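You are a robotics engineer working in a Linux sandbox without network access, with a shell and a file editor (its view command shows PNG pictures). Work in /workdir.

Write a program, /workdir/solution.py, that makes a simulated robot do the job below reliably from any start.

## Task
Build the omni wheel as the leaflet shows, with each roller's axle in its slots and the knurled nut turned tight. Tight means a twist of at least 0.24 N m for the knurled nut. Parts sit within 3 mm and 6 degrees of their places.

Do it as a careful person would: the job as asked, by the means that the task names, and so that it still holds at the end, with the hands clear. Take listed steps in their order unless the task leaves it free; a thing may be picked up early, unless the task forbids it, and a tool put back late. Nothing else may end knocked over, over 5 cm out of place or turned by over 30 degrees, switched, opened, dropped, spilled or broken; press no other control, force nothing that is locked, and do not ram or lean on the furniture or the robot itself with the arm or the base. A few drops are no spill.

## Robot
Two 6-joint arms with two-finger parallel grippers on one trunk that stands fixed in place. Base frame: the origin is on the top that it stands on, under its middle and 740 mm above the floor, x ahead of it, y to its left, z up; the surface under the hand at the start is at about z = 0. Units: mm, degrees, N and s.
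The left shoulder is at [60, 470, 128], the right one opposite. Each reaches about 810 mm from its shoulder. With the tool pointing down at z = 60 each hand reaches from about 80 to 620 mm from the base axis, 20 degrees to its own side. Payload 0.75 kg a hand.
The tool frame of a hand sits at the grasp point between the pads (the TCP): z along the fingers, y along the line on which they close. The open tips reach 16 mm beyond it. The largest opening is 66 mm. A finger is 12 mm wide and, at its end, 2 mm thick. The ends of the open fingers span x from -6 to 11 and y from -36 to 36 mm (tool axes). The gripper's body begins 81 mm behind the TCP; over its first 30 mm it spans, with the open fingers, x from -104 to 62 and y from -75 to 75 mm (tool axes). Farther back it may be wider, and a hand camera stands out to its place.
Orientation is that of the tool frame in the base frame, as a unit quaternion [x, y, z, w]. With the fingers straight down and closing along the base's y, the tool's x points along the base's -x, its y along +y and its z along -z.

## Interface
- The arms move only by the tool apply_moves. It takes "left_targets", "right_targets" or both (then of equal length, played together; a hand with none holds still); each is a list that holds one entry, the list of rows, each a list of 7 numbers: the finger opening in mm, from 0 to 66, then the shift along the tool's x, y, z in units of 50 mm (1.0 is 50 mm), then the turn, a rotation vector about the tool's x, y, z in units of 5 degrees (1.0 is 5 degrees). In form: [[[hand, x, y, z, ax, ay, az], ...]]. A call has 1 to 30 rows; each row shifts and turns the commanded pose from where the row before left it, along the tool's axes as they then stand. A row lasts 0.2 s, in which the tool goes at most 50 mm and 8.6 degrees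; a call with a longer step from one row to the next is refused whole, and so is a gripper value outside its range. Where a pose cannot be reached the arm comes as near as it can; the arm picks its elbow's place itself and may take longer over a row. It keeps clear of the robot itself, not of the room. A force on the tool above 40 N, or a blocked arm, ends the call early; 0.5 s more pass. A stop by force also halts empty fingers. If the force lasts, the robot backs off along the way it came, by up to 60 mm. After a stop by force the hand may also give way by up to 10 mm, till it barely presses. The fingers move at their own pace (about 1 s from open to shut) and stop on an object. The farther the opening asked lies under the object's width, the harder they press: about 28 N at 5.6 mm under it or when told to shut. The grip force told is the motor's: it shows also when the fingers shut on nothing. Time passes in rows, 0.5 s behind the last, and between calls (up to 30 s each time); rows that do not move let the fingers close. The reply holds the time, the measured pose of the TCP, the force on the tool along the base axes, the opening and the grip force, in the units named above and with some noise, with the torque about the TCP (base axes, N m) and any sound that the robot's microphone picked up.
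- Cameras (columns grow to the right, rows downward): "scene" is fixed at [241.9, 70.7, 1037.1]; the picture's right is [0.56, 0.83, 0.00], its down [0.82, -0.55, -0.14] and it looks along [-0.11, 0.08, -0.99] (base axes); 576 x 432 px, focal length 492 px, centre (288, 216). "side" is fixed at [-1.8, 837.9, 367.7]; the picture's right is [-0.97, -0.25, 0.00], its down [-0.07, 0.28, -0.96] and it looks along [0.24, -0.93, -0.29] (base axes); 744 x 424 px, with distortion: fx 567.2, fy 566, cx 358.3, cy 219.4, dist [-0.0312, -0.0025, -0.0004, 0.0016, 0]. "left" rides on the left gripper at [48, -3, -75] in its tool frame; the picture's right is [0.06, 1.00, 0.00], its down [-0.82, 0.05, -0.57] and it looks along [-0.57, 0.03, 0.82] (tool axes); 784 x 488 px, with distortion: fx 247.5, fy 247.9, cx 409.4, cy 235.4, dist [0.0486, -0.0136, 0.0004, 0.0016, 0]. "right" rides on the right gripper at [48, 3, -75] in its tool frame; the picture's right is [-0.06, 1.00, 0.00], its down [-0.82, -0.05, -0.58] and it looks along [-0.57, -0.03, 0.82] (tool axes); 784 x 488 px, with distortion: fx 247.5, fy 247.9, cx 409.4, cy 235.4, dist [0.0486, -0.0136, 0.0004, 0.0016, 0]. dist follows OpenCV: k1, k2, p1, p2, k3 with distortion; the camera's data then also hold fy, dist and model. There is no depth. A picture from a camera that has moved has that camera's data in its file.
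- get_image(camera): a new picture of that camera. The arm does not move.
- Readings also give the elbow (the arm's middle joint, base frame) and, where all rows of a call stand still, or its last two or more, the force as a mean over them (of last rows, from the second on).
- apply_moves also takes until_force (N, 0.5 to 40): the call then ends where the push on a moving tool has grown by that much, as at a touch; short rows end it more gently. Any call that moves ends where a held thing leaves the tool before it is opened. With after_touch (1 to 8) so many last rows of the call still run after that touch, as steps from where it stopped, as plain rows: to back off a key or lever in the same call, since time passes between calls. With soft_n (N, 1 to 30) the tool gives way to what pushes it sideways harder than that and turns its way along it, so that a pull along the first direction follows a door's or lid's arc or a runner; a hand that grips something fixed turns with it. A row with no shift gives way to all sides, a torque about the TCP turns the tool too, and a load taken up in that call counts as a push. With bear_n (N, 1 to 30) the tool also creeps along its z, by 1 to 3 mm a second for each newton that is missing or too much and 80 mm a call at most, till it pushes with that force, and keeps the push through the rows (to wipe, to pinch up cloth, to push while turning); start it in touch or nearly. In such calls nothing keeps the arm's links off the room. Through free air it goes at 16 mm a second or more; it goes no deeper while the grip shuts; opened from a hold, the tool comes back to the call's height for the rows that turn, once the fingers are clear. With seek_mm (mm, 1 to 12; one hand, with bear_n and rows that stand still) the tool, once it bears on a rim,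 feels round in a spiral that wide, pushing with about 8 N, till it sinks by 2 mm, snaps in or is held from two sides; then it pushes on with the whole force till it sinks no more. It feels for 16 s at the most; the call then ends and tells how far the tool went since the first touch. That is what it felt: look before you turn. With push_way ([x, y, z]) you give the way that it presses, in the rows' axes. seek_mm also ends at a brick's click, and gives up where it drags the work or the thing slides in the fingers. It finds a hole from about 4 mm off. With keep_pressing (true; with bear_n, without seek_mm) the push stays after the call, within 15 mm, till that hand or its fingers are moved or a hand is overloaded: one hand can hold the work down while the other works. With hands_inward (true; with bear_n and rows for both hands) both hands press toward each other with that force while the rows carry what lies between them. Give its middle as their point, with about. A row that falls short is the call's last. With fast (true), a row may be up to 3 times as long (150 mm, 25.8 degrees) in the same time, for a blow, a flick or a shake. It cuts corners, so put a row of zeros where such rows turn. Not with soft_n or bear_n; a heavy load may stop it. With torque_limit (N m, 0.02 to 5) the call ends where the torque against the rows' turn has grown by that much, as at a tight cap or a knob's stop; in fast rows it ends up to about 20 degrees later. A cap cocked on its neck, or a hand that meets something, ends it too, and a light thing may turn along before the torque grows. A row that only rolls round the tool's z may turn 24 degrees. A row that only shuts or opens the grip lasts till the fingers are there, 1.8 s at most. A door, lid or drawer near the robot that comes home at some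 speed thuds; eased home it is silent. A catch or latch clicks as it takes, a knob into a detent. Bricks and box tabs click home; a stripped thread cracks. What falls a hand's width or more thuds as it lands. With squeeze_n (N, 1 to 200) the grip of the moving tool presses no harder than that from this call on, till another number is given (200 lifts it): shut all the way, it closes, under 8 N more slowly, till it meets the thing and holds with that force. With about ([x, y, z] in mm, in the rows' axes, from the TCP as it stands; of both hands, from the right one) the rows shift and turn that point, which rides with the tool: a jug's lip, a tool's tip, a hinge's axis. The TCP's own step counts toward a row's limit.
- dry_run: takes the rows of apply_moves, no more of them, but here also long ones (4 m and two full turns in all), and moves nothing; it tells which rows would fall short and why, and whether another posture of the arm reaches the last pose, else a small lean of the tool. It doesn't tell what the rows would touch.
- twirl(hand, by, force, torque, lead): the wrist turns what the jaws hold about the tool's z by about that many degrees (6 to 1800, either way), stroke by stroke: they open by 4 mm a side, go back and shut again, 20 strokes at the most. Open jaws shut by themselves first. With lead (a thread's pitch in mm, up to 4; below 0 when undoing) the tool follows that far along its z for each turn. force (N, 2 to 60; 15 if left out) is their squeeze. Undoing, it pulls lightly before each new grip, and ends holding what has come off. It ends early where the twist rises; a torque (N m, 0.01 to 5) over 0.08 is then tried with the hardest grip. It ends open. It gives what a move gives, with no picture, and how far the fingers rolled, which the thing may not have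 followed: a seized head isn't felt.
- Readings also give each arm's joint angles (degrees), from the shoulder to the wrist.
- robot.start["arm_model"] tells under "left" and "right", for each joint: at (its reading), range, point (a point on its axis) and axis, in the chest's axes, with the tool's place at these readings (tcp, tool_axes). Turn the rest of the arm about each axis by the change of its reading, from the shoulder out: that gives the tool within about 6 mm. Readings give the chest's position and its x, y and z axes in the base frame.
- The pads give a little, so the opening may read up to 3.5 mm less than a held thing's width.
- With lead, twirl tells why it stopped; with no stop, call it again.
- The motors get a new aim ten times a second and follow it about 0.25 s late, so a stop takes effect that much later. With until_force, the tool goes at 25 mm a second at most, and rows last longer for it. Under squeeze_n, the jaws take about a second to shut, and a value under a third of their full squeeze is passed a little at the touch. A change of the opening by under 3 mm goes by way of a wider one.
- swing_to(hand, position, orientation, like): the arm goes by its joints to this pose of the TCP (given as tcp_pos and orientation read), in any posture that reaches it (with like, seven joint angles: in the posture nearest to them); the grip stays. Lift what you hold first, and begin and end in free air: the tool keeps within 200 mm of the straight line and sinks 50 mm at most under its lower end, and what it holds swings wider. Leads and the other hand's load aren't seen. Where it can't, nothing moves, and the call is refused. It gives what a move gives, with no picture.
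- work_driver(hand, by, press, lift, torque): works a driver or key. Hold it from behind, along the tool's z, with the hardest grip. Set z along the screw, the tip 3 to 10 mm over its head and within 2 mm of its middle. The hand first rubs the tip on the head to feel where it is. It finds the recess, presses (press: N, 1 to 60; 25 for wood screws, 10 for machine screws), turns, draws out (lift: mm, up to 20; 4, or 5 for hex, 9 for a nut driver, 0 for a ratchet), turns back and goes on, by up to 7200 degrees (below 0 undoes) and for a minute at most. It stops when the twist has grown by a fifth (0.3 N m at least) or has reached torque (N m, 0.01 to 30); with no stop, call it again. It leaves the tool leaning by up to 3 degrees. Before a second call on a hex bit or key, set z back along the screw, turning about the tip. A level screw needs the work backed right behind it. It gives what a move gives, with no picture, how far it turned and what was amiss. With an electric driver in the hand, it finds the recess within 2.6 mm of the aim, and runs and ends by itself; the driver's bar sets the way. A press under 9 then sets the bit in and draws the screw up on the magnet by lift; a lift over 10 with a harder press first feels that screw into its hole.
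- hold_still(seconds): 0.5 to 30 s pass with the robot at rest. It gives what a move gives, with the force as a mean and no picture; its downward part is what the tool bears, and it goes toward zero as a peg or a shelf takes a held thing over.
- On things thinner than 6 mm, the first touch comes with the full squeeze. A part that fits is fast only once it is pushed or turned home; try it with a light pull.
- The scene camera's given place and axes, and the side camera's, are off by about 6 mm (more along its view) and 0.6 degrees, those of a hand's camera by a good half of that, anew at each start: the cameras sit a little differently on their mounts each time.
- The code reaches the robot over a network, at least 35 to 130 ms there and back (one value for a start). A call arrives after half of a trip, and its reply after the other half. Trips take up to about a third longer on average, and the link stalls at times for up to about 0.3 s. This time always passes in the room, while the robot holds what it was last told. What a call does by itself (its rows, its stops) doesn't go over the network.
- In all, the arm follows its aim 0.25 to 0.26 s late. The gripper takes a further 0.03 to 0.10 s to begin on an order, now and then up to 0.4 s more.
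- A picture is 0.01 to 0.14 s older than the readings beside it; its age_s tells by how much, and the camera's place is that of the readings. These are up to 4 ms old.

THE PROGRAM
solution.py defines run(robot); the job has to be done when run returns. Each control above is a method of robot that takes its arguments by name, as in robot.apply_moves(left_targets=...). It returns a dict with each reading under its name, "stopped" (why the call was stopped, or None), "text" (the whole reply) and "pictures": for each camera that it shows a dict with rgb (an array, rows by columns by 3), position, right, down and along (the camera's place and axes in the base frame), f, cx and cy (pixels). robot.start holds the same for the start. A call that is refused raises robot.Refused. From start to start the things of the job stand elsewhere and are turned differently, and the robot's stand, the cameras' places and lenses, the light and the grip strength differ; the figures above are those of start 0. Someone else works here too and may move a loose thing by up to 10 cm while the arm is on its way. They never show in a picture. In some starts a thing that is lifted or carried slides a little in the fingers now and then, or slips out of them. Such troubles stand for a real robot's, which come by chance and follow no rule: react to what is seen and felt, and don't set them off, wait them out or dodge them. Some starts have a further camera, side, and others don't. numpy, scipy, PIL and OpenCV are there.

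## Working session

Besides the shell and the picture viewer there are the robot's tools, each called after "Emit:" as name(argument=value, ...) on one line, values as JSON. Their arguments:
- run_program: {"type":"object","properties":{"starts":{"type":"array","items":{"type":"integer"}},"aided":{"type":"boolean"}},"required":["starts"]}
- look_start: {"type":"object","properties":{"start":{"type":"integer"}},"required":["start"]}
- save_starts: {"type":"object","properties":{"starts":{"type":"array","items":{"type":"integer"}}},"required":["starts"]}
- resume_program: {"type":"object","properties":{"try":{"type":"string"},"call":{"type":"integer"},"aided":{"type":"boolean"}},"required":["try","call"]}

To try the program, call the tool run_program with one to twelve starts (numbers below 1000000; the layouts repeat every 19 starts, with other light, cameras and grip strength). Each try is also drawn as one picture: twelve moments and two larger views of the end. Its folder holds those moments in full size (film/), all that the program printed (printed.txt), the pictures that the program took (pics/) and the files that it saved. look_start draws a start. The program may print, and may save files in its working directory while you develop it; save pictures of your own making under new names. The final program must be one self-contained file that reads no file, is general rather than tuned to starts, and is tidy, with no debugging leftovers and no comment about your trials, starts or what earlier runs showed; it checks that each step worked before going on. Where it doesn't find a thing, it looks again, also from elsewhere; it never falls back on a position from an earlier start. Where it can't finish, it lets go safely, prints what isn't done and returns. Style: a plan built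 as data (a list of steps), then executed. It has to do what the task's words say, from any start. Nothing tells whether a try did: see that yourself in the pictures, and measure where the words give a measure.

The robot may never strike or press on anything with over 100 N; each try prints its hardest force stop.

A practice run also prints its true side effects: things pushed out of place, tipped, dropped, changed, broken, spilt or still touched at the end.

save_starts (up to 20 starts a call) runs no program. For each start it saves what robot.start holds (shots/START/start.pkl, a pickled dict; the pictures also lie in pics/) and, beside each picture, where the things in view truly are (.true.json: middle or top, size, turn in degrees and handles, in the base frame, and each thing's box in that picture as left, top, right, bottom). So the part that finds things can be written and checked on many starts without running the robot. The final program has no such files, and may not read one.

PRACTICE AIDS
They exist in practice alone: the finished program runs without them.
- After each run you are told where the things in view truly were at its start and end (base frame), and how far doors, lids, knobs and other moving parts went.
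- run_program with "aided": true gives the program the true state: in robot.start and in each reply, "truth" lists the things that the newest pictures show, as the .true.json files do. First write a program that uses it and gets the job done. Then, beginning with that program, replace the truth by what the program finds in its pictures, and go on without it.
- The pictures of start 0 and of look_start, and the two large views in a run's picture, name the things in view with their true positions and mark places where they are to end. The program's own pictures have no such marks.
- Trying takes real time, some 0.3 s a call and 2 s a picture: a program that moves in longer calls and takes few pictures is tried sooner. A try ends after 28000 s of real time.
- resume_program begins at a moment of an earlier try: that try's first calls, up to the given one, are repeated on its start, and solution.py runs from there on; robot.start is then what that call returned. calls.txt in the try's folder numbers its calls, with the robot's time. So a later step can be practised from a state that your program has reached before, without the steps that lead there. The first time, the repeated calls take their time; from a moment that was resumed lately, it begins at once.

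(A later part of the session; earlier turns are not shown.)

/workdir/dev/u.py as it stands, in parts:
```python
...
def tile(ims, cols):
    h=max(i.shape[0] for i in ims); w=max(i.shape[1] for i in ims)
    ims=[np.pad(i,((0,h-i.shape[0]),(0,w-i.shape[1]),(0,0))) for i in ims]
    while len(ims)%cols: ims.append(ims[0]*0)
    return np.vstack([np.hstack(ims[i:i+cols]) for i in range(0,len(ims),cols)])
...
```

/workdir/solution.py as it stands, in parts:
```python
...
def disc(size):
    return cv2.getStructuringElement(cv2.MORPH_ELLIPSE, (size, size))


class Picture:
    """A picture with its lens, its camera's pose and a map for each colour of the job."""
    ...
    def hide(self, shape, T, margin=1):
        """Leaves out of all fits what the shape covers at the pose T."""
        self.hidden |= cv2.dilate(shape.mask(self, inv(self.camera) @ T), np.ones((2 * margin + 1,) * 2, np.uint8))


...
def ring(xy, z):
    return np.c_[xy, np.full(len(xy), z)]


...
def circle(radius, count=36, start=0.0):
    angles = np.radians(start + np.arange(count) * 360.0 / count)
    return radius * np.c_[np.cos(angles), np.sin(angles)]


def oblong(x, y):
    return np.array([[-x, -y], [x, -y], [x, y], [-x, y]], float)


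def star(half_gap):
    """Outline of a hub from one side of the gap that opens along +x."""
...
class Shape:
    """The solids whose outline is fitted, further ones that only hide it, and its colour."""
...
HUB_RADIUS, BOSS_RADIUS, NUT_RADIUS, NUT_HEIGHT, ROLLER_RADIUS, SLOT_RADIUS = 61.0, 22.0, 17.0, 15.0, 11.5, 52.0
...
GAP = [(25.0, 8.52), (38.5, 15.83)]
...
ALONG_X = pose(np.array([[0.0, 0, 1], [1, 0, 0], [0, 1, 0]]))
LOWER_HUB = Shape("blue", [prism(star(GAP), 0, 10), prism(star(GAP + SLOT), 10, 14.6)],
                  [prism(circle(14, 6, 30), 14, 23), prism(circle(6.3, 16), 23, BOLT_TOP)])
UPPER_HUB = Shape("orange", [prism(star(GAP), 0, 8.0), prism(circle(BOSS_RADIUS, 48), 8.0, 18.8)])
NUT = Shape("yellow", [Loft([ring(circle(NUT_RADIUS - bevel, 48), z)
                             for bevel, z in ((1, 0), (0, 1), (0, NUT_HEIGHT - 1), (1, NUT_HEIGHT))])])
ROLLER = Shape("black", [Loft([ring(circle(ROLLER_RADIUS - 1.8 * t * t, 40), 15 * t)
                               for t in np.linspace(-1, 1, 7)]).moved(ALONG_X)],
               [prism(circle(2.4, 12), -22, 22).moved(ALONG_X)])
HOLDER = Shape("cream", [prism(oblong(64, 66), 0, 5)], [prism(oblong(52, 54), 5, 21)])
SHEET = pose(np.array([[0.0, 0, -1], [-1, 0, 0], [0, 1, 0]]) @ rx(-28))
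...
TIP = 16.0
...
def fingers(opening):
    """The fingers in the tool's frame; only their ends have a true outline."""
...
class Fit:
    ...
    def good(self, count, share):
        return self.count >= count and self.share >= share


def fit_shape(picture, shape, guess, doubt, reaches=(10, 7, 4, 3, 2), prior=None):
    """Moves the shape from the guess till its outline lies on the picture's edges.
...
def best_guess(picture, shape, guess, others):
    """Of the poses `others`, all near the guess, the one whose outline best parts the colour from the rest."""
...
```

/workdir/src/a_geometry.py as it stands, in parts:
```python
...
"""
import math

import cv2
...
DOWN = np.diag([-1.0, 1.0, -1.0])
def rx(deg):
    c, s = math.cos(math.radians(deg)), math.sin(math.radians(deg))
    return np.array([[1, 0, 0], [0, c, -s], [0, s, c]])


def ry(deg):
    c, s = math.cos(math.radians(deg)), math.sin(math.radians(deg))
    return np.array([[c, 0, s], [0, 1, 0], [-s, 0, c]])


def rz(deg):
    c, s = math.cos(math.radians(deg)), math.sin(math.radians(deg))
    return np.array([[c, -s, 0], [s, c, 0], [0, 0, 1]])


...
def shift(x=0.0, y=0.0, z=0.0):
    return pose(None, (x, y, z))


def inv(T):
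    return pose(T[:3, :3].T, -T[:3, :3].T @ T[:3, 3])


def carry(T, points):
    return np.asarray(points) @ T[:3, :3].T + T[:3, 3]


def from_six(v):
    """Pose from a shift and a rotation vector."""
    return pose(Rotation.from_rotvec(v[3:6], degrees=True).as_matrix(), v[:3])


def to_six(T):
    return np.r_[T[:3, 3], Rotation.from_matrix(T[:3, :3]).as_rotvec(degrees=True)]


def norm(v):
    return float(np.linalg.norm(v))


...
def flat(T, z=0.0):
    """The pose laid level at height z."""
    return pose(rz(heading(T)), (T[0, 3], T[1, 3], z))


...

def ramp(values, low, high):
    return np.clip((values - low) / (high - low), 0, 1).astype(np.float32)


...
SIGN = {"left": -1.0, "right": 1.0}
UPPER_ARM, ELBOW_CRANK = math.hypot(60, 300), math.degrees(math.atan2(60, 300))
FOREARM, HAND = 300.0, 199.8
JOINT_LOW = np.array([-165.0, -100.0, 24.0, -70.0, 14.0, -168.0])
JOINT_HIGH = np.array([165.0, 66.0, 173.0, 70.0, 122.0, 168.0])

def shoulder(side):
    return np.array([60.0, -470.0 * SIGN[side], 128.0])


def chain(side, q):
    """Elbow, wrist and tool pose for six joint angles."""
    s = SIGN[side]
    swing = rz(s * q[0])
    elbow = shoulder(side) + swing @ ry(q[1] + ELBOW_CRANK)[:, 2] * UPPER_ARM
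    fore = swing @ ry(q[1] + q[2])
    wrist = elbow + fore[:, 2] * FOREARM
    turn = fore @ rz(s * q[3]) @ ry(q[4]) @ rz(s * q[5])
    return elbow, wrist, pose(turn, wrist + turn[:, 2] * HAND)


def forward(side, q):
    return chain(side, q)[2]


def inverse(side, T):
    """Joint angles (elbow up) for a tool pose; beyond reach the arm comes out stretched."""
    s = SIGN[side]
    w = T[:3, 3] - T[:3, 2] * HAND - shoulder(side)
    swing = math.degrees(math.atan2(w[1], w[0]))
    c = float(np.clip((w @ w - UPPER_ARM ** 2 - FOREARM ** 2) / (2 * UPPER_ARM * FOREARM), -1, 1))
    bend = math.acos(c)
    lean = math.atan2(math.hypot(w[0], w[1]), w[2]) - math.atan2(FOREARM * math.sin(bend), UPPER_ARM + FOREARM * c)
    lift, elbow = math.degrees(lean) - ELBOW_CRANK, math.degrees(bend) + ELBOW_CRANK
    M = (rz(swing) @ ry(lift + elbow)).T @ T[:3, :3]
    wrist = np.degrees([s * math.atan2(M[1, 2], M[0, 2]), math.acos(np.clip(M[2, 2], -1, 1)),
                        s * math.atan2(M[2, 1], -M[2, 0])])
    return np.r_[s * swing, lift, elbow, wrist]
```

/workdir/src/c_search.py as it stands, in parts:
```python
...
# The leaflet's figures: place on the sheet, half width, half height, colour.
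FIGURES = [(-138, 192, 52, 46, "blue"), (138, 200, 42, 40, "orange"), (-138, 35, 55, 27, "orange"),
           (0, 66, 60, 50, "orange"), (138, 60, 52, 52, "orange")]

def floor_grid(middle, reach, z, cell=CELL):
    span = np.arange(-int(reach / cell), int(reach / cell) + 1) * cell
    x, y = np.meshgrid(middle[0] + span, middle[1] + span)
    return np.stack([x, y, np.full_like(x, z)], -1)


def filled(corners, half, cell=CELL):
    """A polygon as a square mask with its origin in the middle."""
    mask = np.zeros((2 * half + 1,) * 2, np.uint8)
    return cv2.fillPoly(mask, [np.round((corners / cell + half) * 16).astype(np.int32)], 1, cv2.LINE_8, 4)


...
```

View /workdir/v/a.png

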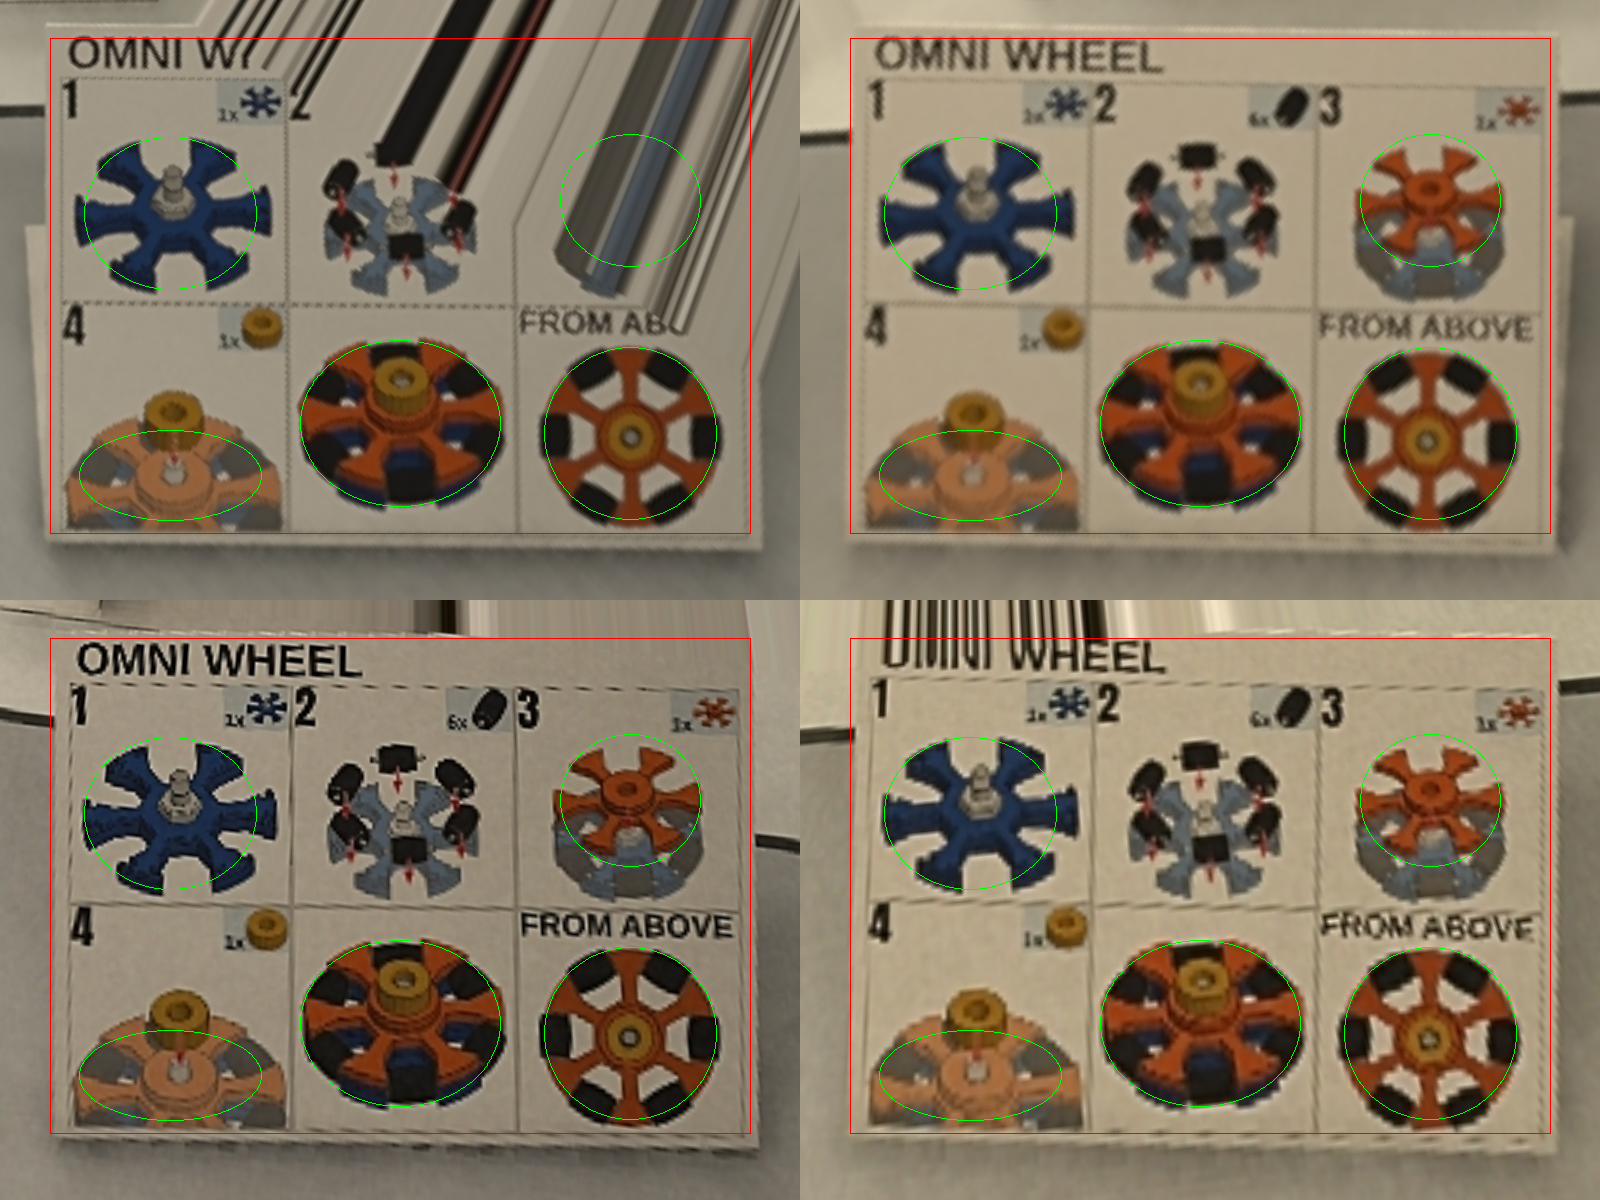

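```bash
cd /workdir && python3 - <<'EOF'
s=open('src/c_search.py').read()
s=s.replace('''FIGURES = [(-138, 192, 52, 46, "blue"), (138, 200, 42, 40, "orange"), (-138, 35, 55, 27, "orange"),
           (0, 66, 60, 50, "orange"), (138, 60, 52, 52, "orange")]''','''FIGURES = [(-136, 198, 54, 46, "blue"), (138, 207, 42, 36, "orange"), (-136, 42, 58, 30, "orange"),
           (0, 73, 60, 50, "orange"), (138, 66, 52, 52, "orange")]''')
open('src/c_search.py','w').write(s)
s=open('src/a_geometry.py').read()
s=s.replace('import math\n','import itertools\nimport math\nfrom collections import namedtuple\n')
s=s.replace('[-165.0, -100.0, 24.0, -70.0, 14.0, -168.0]','[-165.0, -100.0, 40.0, -70.0, 14.0, -160.0]').replace('[165.0, 66.0, 173.0, 70.0, 122.0, 168.0]','[165.0, 66.0, 171.0, 70.0, 120.0, 160.0]')
s=s.replace('''def ramp(values''','''def turn_between(A, B):
    return norm(to_six(inv(A) @ B)[3:])


def ramp(values''')
i=s.index('def chain('); j=s.index('def inverse(')
s=s[:i]+'''def forward(side, q):
    """Tool pose for six joint angles."""
    s = SIGN[side]
    swing = rz(s * q[0])
    elbow = shoulder(side) + swing @ ry(q[1] + ELBOW_CRANK)[:, 2] * UPPER_ARM
    fore = swing @ ry(q[1] + q[2])
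    turn = fore @ rz(s * q[3]) @ ry(q[4]) @ rz(s * q[5])
    return pose(turn, elbow + fore[:, 2] * FOREARM + turn[:, 2] * HAND)


'''+s[j:]
s=s.rstrip('\n')+'''


def reaches(side, T, spare=0.0):
    q = inverse(side, T)
    return bool((q > JOINT_LOW + spare).all() and (q < JOINT_HIGH - spare).all())


def to_polar(side, T):
    """A pose as swing and radius about the shoulder, height, two leans and the hand's roll."""
    x, y = T[:2, 3] - shoulder(side)[:2]
    swing = math.degrees(math.atan2(y, x))
    turn = Rotation.from_matrix((rz(swing) @ DOWN).T @ T[:3, :3]).as_euler("XYZ", degrees=True)
    return np.r_[swing, math.hypot(x, y), T[2, 3], turn]


def from_polar(side, polar):
    swing, radius, z, a, b, roll = polar
    place = shoulder(side) * [1, 1, 0] + rz(swing) @ [radius, 0, z]
    return pose(rz(swing) @ DOWN @ rx(a) @ ry(b) @ rz(roll), place)


'''
open('src/a_geometry.py','w').write(s)
EOF
cat > src/d_room.py <<'EOF'
# ---------------------------------------------------------------------------- keeping clear

def balls(points, radius):
    """Obstacles are heaps of balls: rows of x, y, z and radius."""
    return np.c_[np.reshape(points, (-1, 3)), np.full(np.size(points) // 3, radius)]


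def rod(start, end, radius):
    return balls(np.linspace(start, end, math.ceil(1.5 * norm(np.subtract(end, start)) / radius) + 1), radius)


def drum(middle, radius, top, ball):
    xy = circle(radius - ball, math.ceil(6 * radius / ball)) + middle
    return balls([ring(xy, z) for z in np.arange(top - ball, -ball, -1.3 * ball)], ball)


def slab(corners, top, ball):
    cell = ball / 2
    half = int(np.abs(corners).max() / cell) + 3
    inside = cv2.erode(filled(corners, half, cell), disc(5))[::2, ::2] > 0
    return balls(floor_grid((0, 0), (half + 0.5) * cell, top - ball, cell)[::2, ::2][inside], ball)


def placed(heap, T):
    return np.c_[carry(T, heap[:, :3]), heap[:, 3]]


def arm_base(side):
    x, y, _ = shoulder(side)
    return np.vstack([drum((x, y), 108, 11, 6), drum((x, y), 76, 86, 14), drum((x, y), 54, 184, 16),
                      placed(slab(oblong(66, 60), 56, 16), shift(x - 132, y))])


ROBOT_BALLS = np.vstack([drum((0, 0), 56, 54, 10), drum((0, 0), 51, 70, 10), drum((0, 0), 39, 108, 12),
                         rod((0, 0, 105), (-96, 0, 400), 24), arm_base("left"), arm_base("right")])
LEAFLET_BALLS = placed(balls([(u, v, -8) for u in np.linspace(-204, 204, 18) for v in np.linspace(5, 292, 13)], 20), SHEET)
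HOLDER_BALLS = np.vstack([slab(oblong(64, 66), 5, 4)] + [
    heap for y in (-51, -12.5, 12.5, 51)
    for heap in (rod((-49, y, 14), (49, y, 14), 3.2), balls([(x, y, 18) for x in (-49, -38, -5.5, 5.5, 38, 49)], 3.6))])

# A finger by sections along the tool's z (lowest x, highest x, thickness), and the boxes of the hand's body.
FINGER = {-68: (-36, 26, 44), -36: (-36, 22, 44), -20: (-15, 15.2, 17.3), TIP: (-2, 8, 1.7)}
HAND_BOXES = [((-34, 27), (0, 80), (-100, -66)), ((20, 63), (0, 16), (-88, -62)),
              ((-112, -25), (0, 26), (-138, -86)), ((-37, 37), (0, 37), (-245, -100))]
FAR = 30.0


def clearance(T, opening, obstacles, load=None):
    """Least gap, up to FAR, between obstacles and the hand at the pose T; load: radius and depth of what it holds."""
    x, y, z = carry(inv(T), obstacles[:, :3]).T
    near = (z - obstacles[:, 3] < 45 + FAR) & (np.hypot(x, y) - obstacles[:, 3] < 115 + FAR)
    x, y, z, radius = x[near], np.abs(y[near]), z[near], obstacles[near, 3]

    def beyond(values, span):
        return np.maximum(np.maximum(span[0] - values, values - span[1]), 0) ** 2

    low, high, thick = (np.interp(z, list(FINGER), column) for column in zip(*FINGER.values()))
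    boxes = HAND_BOXES + [((low, high), (opening / 2, opening / 2 + thick), (min(FINGER), TIP))]
    squares = [beyond(x, box[0]) + beyond(y, box[1]) + beyond(z, box[2]) for box in boxes]
    if load:
        squares.append(beyond(np.hypot(x, y), (0, load[0])) + beyond(z, (0, load[1])))
    return float(np.min(np.sqrt(np.min(squares, 0)) - radius, initial=FAR))


def lowest_tip(T, opening):
    return carry(T, [(x, y * (opening / 2 + 1.7), TIP) for x in (-2, 8) for y in (-1, 1)])[:, 2].min()


def leg(side, start, end):
    """Poses, one to a row, between two polar poses; it starts and ends gently."""
    change = np.abs(end - start)
    way = math.hypot(math.radians(change[0]) * max(start[1], end[1]), norm(change[1:3]))
    turn = math.hypot(abs(end[0] - start[0] - end[5] + start[5]), norm(change[3:5]))
    count = math.ceil(max(way / 42, turn / 7.8, change[0] / 8))
    steps = np.r_[0.4, np.ones(count), 0.6, 0.25]
    return [from_polar(side, start + (end - start) * part) for part in np.cumsum(steps) / steps.sum()]


def route(side, start, goal, gap):
    """Legs from start to goal that keep clear: directly, or else higher up and nearer the shoulder."""
    a, b = to_polar(side, start), to_polar(side, goal)
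    wanted = min(14.0, gap(start) - 1.5, gap(goal) - 1.5)

    def via(polar, radius, z):
        return np.r_[polar[0], np.clip(polar[1], 200, radius), z, 0, 0, polar[5]]

    ways = [[a, b]] + [[a, via(a, radius, z), via(b, radius, z), b] for z in (max(a[2], b[2]), max(a[2], b[2], 210))
                       for radius in (440, 330, 220)]
    best = (-np.inf, None)
    for way in ways:
        legs = [leg(side, p, q) for p, q in zip(way, way[1:]) if np.abs(q - p).max() > 0.5]
        least = min((gap(T) if reaches(side, T, -6) else -FAR for poses in legs for T in poses), default=FAR)
        if least >= wanted:
            return legs
        best = max(best, (least, legs), key=lambda entry: entry[0])
    if best[0] < min(wanted, 0) - 2:
        raise Setback("there is no clear way for the %s hand" % side)
    return best[1]


# ---------------------------------------------------------------------------- the parts and how they can be held

Hold = namedtuple("Hold", "cost tool opening width")
Kind = namedtuple("Kind", "name shape balls rest load holds floor")
LEANS = {0: 0, 15: 4, -15: 4, 30: 5, -30: 5}


def holds(middle, width, turns, openings, depths, places, leans=LEANS):
    """Tool poses in a part's frame; each choice is a table of values and what they cost."""
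    return [Hold(turns[turn] + leans[lean] + openings[opening] + depths[depth] + places[place],
                 pose(rz(turn) @ DOWN @ ry(lean), (0, 0, middle)) @ shift(*place, depth - TIP), opening, width)
            for turn, lean, opening, depth, place in itertools.product(turns, leans, openings, depths, places)]


ANY_TURN = dict.fromkeys(range(0, 360, 15), 0)
ROLLER_HOLDS = (holds(0, 23, {0: 0, 180: 0, 15: 3, -15: 3, 165: 3, 195: 3}, {37: 0, 31: 0.6, 27: 1.6}, {8: 0, 4: 1.2},
                      {(-3, 0): 0, (-3, 1): 0.4, (-3, -1): 0.4, (-7.5, 0): 1.5, (1.5, 0): 1.5})
                + holds(0, 44, {90: 4, 270: 4}, {56: 0, 50: 1}, {6.5: 0, 4: 1}, {(-3, 0): 0}))
ROLLER_BALLS = np.vstack([balls([(x, 0, 0) for x in (-4, 0, 4)], 11.5), rod((-20, 0, 0), (20, 0, 0), 2.2),
                          placed(balls([ring(circle(7.2, 12), z) for z in (-12, -8, 8, 12)], 3.2), ALONG_X)])
A_ROLLER = Kind("roller", ROLLER, ROLLER_BALLS, ROLLER_RADIUS, (25, 21), ROLLER_HOLDS, -9.5)
A_LOWER_HUB = Kind("lower hub", LOWER_HUB, np.vstack([slab(star(GAP), 15, 3), balls((0, 0, 10), 14),
                                                      rod((0, 0, 24), (0, 0, 40), 6.5)]), 0.0, (62, 42),
                   holds(36, 12, ANY_TURN, {32: 0}, {10: 0}, {(-2.5, 0): 0}, {0: 0}), 24)
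AN_UPPER_HUB = Kind("upper hub", UPPER_HUB, np.vstack([slab(star(GAP), 8.5, 3), slab(circle(BOSS_RADIUS), 19.5, 5)]),
                    0.0, (64, 27), holds(14, 44, ANY_TURN, {60: 0}, {3.5: 0, 1.5: 2}, {(-2.5, 0): 0}), 9.5)
A_NUT = Kind("nut", NUT, drum((0, 0), NUT_RADIUS, NUT_HEIGHT, 6), 0.0, (18, 20),
             holds(7.5, 34, ANY_TURN, {50: 0, 42: 1}, {4.5: 0, 2: 2}, {(-0.5, 0): 0}), 2)
A_HOLDER = Kind("holder", HOLDER, HOLDER_BALLS, 0.0, None, [], 0)


class Part:
    """A thing on the table and where it was last seen."""

    def __init__(self, kind, T):
        self.kind, self.pose = kind, T


EOF
cat > src/e_arm.py <<'EOF'
# ---------------------------------------------------------------------------- one arm

MOUNT = {"left": from_six([48.0, -3.1, -74.7, -28.1, -26.45, 83.6]),
         "right": from_six([48.0, 2.7, -74.0, -26.85, -28.53, 90.19])}
WIDE = 66.0
# Per joint: the lead of the command at which it rests, the play of its friction, its give in degrees per N m.
LEAD_MIDDLE = np.array([0.0, -0.8, 0.15, 0.0, -0.17, 0.0])
LEAD_PLAY = np.array([0.18, 1.15, 0.3, 0.2, 0.25, 0.2])
GIVE = np.array([0.0, 0.36, 0.22, 0.0, 1.3, 0.0])
RESTING = np.array([0.03, 0.06, 0.05, 0.07, 0.07, 0.15])


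class Setback(Exception):
    """A step did not go as meant."""


class Arm:
    """One arm with its hand camera.

    Poses given to it are true ones: the errors of the joints' readings (`offsets`) and of the
    camera's mount are learnt from pictures.  Friction holds each joint until its command leads
    it by some angle, so long moves add these angles and fine ones are corrected as they go.
    """

    def __init__(self, robot, side):
        self.robot, self.side = robot, side
        self.mount, self.mount_known = MOUNT[side], False
        self.offsets = np.zeros(6)
        self.load = self.held = None
        self.read(robot.start)
        self.restart()
        self.grip = min(self.opening, WIDE)

    def read(self, reply):
        """Takes the readings; the TCP's reading refines the coarser ones of the joints."""
        self.reply = reply
        self.told = pose(Rotation.from_quat(reply[self.side + "_orientation"]).as_matrix(),
                         reply[self.side + "_tcp_pos"])
        q = np.delete(np.array(reply[self.side + "_joint angles"], float), 2)
        self.q = q + np.linalg.pinv(self.slopes(q)) @ (self.told[:3, 3] - forward(self.side, q)[:3, 3])
        self.opening = reply[self.side + "_opening"]
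        self.twist = -reply[self.side + "_ft_torque"][2] * self.told[2, 2]

    def slopes(self, q):
        """How far the TCP goes for a degree of each joint."""
        place = forward(self.side, q)[:3, 3]
        return np.stack([forward(self.side, q + 0.01 * e)[:3, 3] - place for e in np.eye(6)], 1) * 100

    def restart(self):
        """After a stop the robot takes the measured pose as the commanded one."""
        self.command = self.told
        self.aim = self.q.copy()

    def resume(self):
        """Commands the pose the arm is in, so that the rows start from a known one again."""
        T, q = self.told, self.q
        try:
            self.read(self.robot.swing_to(hand=self.side, position=T[:3, 3].tolist(),
                                          orientation=Rotation.from_matrix(T[:3, :3]).as_quat().tolist(),
                                          like=list(self.reply[self.side + "_joint angles"])))
        except self.robot.Refused:
            pass
        self.command, self.aim = T, q

    @property
    def pose(self):
        return forward(self.side, self.q + self.offsets)

    @property
    def roll(self):
        return SIGN[self.side] * self.q[5]

    def joints(self, T):
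        return inverse(self.side, T) - self.offsets

    def look(self):
        data = self.robot.get_image(camera=self.side)["pictures"][self.side]
        picture = Picture(data, self.pose @ self.mount)
        picture.hide(fingers(self.opening), self.pose)
        return picture

    def rows(self, aims):
        """Rows that lead the commanded pose through these joint angles."""
        rows = []
        for aim in aims:
            start = self.command
            whole = to_six(inv(start) @ forward(self.side, aim))
            parts = max(1, math.ceil(norm(whole[:3]) / 48), math.ceil(norm(whole[3:]) / 8.4))
            for k in range(1, parts + 1):
                T = start @ from_six(whole * k / parts)
                step = to_six(inv(self.command) @ T)
                rows.append([float(self.grip)] + (step[:3] / 50).tolist() + (step[3:] / 5).tolist())
                self.command = T
            self.aim = np.array(aim)
        return rows

    def still(self, count=1):
        return [[float(self.grip)] + [0.0] * 6 for _ in range(count)]

    def play(self, rows, **limits):
        """Sends rows and tells whether they ended at a torque limit; any other stop is a setback."""
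        for i in range(0, len(rows), 30):
            self.read(self.robot.apply_moves(**{self.side + "_targets": [rows[i:i + 30]]}, **limits))
            if self.reply["stopped"]:
                self.restart()
                if limits and "torque" in self.reply["stopped"]:
                    return True
                raise Setback(self.reply["stopped"])
        return False

    def set_grip(self, opening):
        self.grip = min(opening, WIDE)
        self.play(self.still())

    def follow(self, path, rest=0):
        """Moves through joint angles, one to a row, leading each joint by its friction."""
        path = np.vstack([self.q, path])
        lead, aims = self.aim - self.q, []
        for i in range(1, len(path)):
            ahead = path[min(i + 2, len(path) - 1)] - path[i - 1]
            resting = np.clip(lead, LEAD_MIDDLE - LEAD_PLAY, LEAD_MIDDLE + LEAD_PLAY)
            wanted = np.where(np.abs(ahead) > RESTING, LEAD_MIDDLE + np.sign(ahead) * LEAD_PLAY, resting)
            if i == 1 and np.abs(wanted - lead).max() > 0.5:
                aims += [path[0] + lead + (wanted - lead) * part for part in (0.6, 0.9)]
            lead = wanted
            aims.append(path[i] + lead)
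        self.play(self.rows(aims) + self.still(rest))

    def line(self, target, step):
        """Joint angles along the straight way to a pose."""
        start = self.pose
        whole = to_six(inv(start) @ target)
        count = max(1, math.ceil(norm(whole[:3]) / step), math.ceil(norm(whole[3:]) / min(step, 8.0)))
        return np.array([self.joints(start @ from_six(whole * k / count)) for k in range(1, count + 1)])

    def glide(self, target, step, rest=0):
        """A straight move."""
        self.follow(self.line(target, step), rest)

    def creep(self, path):
        """A short move through joint angles that leaves the joints' leads as they are."""
        self.play(self.rows(path + self.aim - self.q))

    def miss(self, target):
        """Where the TCP is in the target's frame."""
        return (inv(target) @ self.pose)[:3, 3]

    def nudge(self, target, height=0.0, gain=0.7):
        """Creeps to this height over the target, mending that share of the sideways miss."""
        x, y, _ = (1 - gain) * self.miss(target)
        self.creep(self.line(target @ shift(x, y, -height), 2.0))

    def home_in(self, target, height, sideways, lengthways, tries=3):
        """Nudges till the miss is within these bounds; tells whether it is."""
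        for i in range(tries + 1):
            x, y, z = self.miss(target)
            if math.hypot(x, y) < sideways and abs(z + height) < lengthways:
                return True
            if i < tries:
                self.nudge(target, height, 0.9)
        return False

    def back_off(self, slowly, then):
        """Draws the hand back along its fingers, first slowly."""
        start = self.pose
        self.glide(start @ shift(z=-slowly), 4)
        if not self.load:
            self.grip = WIDE
        self.glide(start @ shift(z=-slowly - then), 15, rest=1)

    def press(self, force):
        """Adds so many newtons to the hand's downward push, through the joints' give."""
        change = -force * GIVE * np.degrees(self.slopes(self.q)[2]) / 1000
        self.play(self.rows([self.aim + change * k / 3 for k in (1, 2, 3)]))

    def turn(self, by, step=24.0, rest=0, **limits):
        """Rolls the hand about its fingers, clockwise as seen from behind."""
        count = max(1, math.ceil(abs(by) / step))
        self.command = self.command @ pose(rz(by))
        self.aim = self.aim + [0, 0, 0, 0, 0, SIGN[self.side] * by]
        return self.play([[float(self.grip), 0, 0, 0, 0, 0, by / count / 5]] * count + self.still(rest), **limits)

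    def calibrate_mount(self):
        """Finds how the camera sits from the open fingers' ends."""
        picture, tool, shape = self.look(), self.pose, fingers(self.opening)
        picture.hidden[:] = 0
        picture.hide(Shape("black", shape.others), tool, 12)
        others = [tool @ pose(None, self.mount[:3, :3] @ (x, y, z)) for z in np.arange(-12, 12.1, 3)
                  for x in np.arange(-9, 9.1, 1) for y in np.arange(-9, 9.1, 1)]
        guess = best_guess(picture, shape, tool, others)
        fit = fit_shape(picture, shape, guess, (4, 4, 5, 0.3, 0.3, 0.3), (6, 4, 3, 2), tool)
        if fit.good(90, 0.7):
            self.mount, self.mount_known = inv(fit.pose) @ picture.camera, True


def calibrate_joints(arms, views):
    """Finds the joints' offsets from views (arm, readings, pose in the tool's frame) of one hub lying still.

    Returns the hub's pose; raises a setback where the views do not agree.
    """
    arm, q, seen = views[0]
    first = flat(forward(arm.side, q + arm.offsets) @ seen)

    def split(x):
        return dict(zip(arms, x[:12].reshape(2, 6))), first @ from_six([x[12], x[13], 0, 0, 0, x[14]])

    def misses(x):
        offsets, hub = split(x)
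        rows = np.array([to_six(inv(hub) @ like(forward(arm.side, q + offsets[arm]) @ seen, hub))
                         for arm, q, seen in views])
        return np.r_[(rows / (0.3, 0.3, 0.25, 0.6, 0.6, 0.15)).ravel(), x[:12] / np.tile((1, 0.7, 0.8, 3, 2, 3.5), 2)]

    solved = least_squares(misses, np.r_[arms[0].offsets, arms[1].offsets, 0, 0, 0])
    if np.abs(solved.fun).max() > 6:
        raise Setback("the views of the lower hub do not agree")
    offsets, hub = split(solved.x)
    for arm in arms:
        arm.offsets = offsets[arm]
    return hub


def like(hub, other):
    """A hub's pose, turned by whole sixths to lie nearest the other."""
    return max((hub @ pose(rz(60 * k)) for k in range(6)), key=lambda T: T[:3, 0] @ other[:3, 0])


EOF
grep -n "Refused" -r runs/*/solution.py | head -3; sed -n 1,12p runs/022_start4/printed.txt | cut -c1-220; tail -22 runs/022_start4/printed.txt | cut -c1-200
```

```text
     wheel [329.64 -11.11  16.95] 6.9 199 0.79 [-2.25 -1.38 77.16]
     wheel [330.1  -11.39  16.68] 6.8 257 0.85 [ 2.66  1.88 37.44]
hard [ -6.03 -12.2  -12.5 ] 114.4 tilt 0.5 [-4.6 -7.7  1. ] -0.03 32.8 None lead [0.01 0.14] [8.0, -71.0]
  helper None [56.09  6.4  99.02  0.19 75.72 -0.2 ] tip [-60.78 105.57 102.23] [-4.6  7.4 -1.4] 0.0
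  helper None [ 58.37  -4.84 132.86  -0.     2.33   0.1 ] tip [-31.41  53.18  79.65] [ 4.9 -6.6 -0.9] 0.0
  helper None [ 58.56  13.45 124.1   -2.3   -6.07   2.6 ] tip [-2.73  3.79 13.5 ] [-3.2  6.7  3.6] 0.0
  helper [ 58.69  14.47 123.95   1.    -8.69  -1.2 ] tip [ 1.17 -0.81 12.93] [-2.7  4.9  2.8]
  helper [ 58.88  15.45 123.97   1.7  -10.08  -1.7 ] tip [ 1.36 -2.63  8.12] [0.4 1.3 4.9]
  helper [ 58.9   16.3  124.19  -1.6  -10.78   1.3 ] tip [-1.08 -2.89  1.53] [ 0.5 -3.4  5. ]
  helper [ 58.75  16.97 124.5   -0.2  -12.58   0.4 ] tip [ 1.81 -2.55 -1.13] [ 0.7 -1.2  9.3]
  helper None [ 58.85  16.98 124.56   0.9  -12.69  -0.7 ] tip [ 1.76 -2.39 -1.26] [ 0.2 -4.4 14.3] [-0.44 -0.17  0.08]
  helper None [ 58.79  16.96 124.52   0.6  -12.47   0.  ] tip [ 1.75 -2.12 -1.46] [ 4.5 -5.2 22.9] [-0.43 -0.25 -0.03]
  turn [ -6.63 -10.79 -13.03] 125.0 tilt 0.5 [2.4 5.3 7.6] 0.31 32.0 None lead [-0.09  1.54] [8.0, -75.0]
  turn [ -7.03 -10.59 -13.05] 127.7 tilt 0.6 [1.2 3.1 4.8] 0.32 32.0 None lead [-0.1   1.84] [8.0, -78.0]
  turn [ -7.43 -10.57 -12.95] 130.6 tilt 0.5 [-0.5  2.6  6.7] 0.31 32.0 None lead [-0.14  1.94] [7.0, -80.0]
  turn [ -7.82 -10.46 -12.95] 133.6 tilt 0.6 [0.8 3.7 7.1] 0.38 32.0 None lead [-0.18  1.94] [7.0, -82.0]
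  turn [ -9.01 -10.33 -13.14] 136.5 tilt 0.7 [-4.4 -5.6  1.5] 0.37 32.0 None lead [-0.33  2.04] [6.0, -84.0]
  turn [ -9.61  -9.71 -13.26] 138.7 tilt 0.6 [-1.3  3.   6.9] 0.58 32.0 None lead [-0.39  2.84] [5.0, -85.0]
  turn [-11.    -9.27 -13.35] 141.6 tilt 0.7 [-1.6  1.7  6.4] 0.67 32.0 None lead [-0.55  2.94] [4.0, -86.0]
  turn [-11.5   -9.37 -13.48] 144.9 tilt 0.7 [-3.2 -0.8  5.1] 0.56 32.4 None lead [-0.55  2.64] [3.0, -87.0]
  turn [-12.21  -9.18 -13.32] 147.9 tilt 0.9 [-4.5 -0.4  2.3] 0.53 32.8 None lead [-0.55  2.64] [3.0, -88.0]
  turn [-12.71  -8.88 -13.45] 151.0 tilt 0.9 [-4.7 -0.8  3.3] 0.46 32.8 None lead [-0.58  2.54] [2.0, -88.0]
  turn [-13.21  -8.36 -13.65] 154.5 tilt 0.9 [-2.4  2.1  4. ] 0.41 32.8 None lead [-0.65  2.04] [2.0, -88.0]

right_grasp_force: 33.5
right_joint angles: [60.0, 39.7, 0.0, 63.2, 4.8, 78.4, 154.5]
right_elbow: [179.1, -264.1, 321.1]
right joints allow a turn about the tool's z of: [20.0, -330.0]
chest position: [-0.1, -0.0, 127.9]
chest axes: [[1.0, 0.0, 0.0004], [0.0, 1.0, 0.0001], [-0.0004, -0.0001, 1.0]]
  helper [ 58.38  16.75 124.31   0.7  -11.17  -0.1 ] tip [ 3.86  0.83 -2.07] [ 5.  -3.8 35.6] [-0.28 -0.1   0.  ]
  helper None [ 58.69  13.2  124.34   0.3   -7.19  -0.1 ] tip [-1.74  2.43 17.2 ] [-0.1  0.9 -7. ] 0.0
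  helper None [ 58.32  -4.48 132.96  -6.8    1.63   6.9 ] tip [-29.76  52.95  78.24] [ 4.5 -7.5 -2.4] 0.0
  helper None [56.28  6.4  98.72  0.19 75.87 -0.2 ] tip [-61.3  104.1  103.72] [-5.6  7.6 -3.4] 0.0
```

```bash
cd /workdir && ls && wc -l src/*.py && cat build.py
```

```text
build.py
dev
pics
runs
shots
solution.py
src
start0
v
  156 src/a_geometry.py
  300 src/b_vision.py
  139 src/c_search.py
  138 src/d_room.py
  226 src/e_arm.py
  959 total
import sys, glob
parts = sorted(glob.glob('src/*.py'))
extra = sys.argv[1:]
if extra and extra[0].startswith('upto='):
    parts = [p for p in parts if p[4] <= extra[0][5]]; extra = extra[1:]
text = ''.join(open(p).read() for p in parts + extra)
open('solution.py', 'w').write(text.rstrip('\n') + '\n')
open('dev/lib.py', 'w').write(''.join(open(p).read() for p in sorted(glob.glob('src/*.py'))))
```

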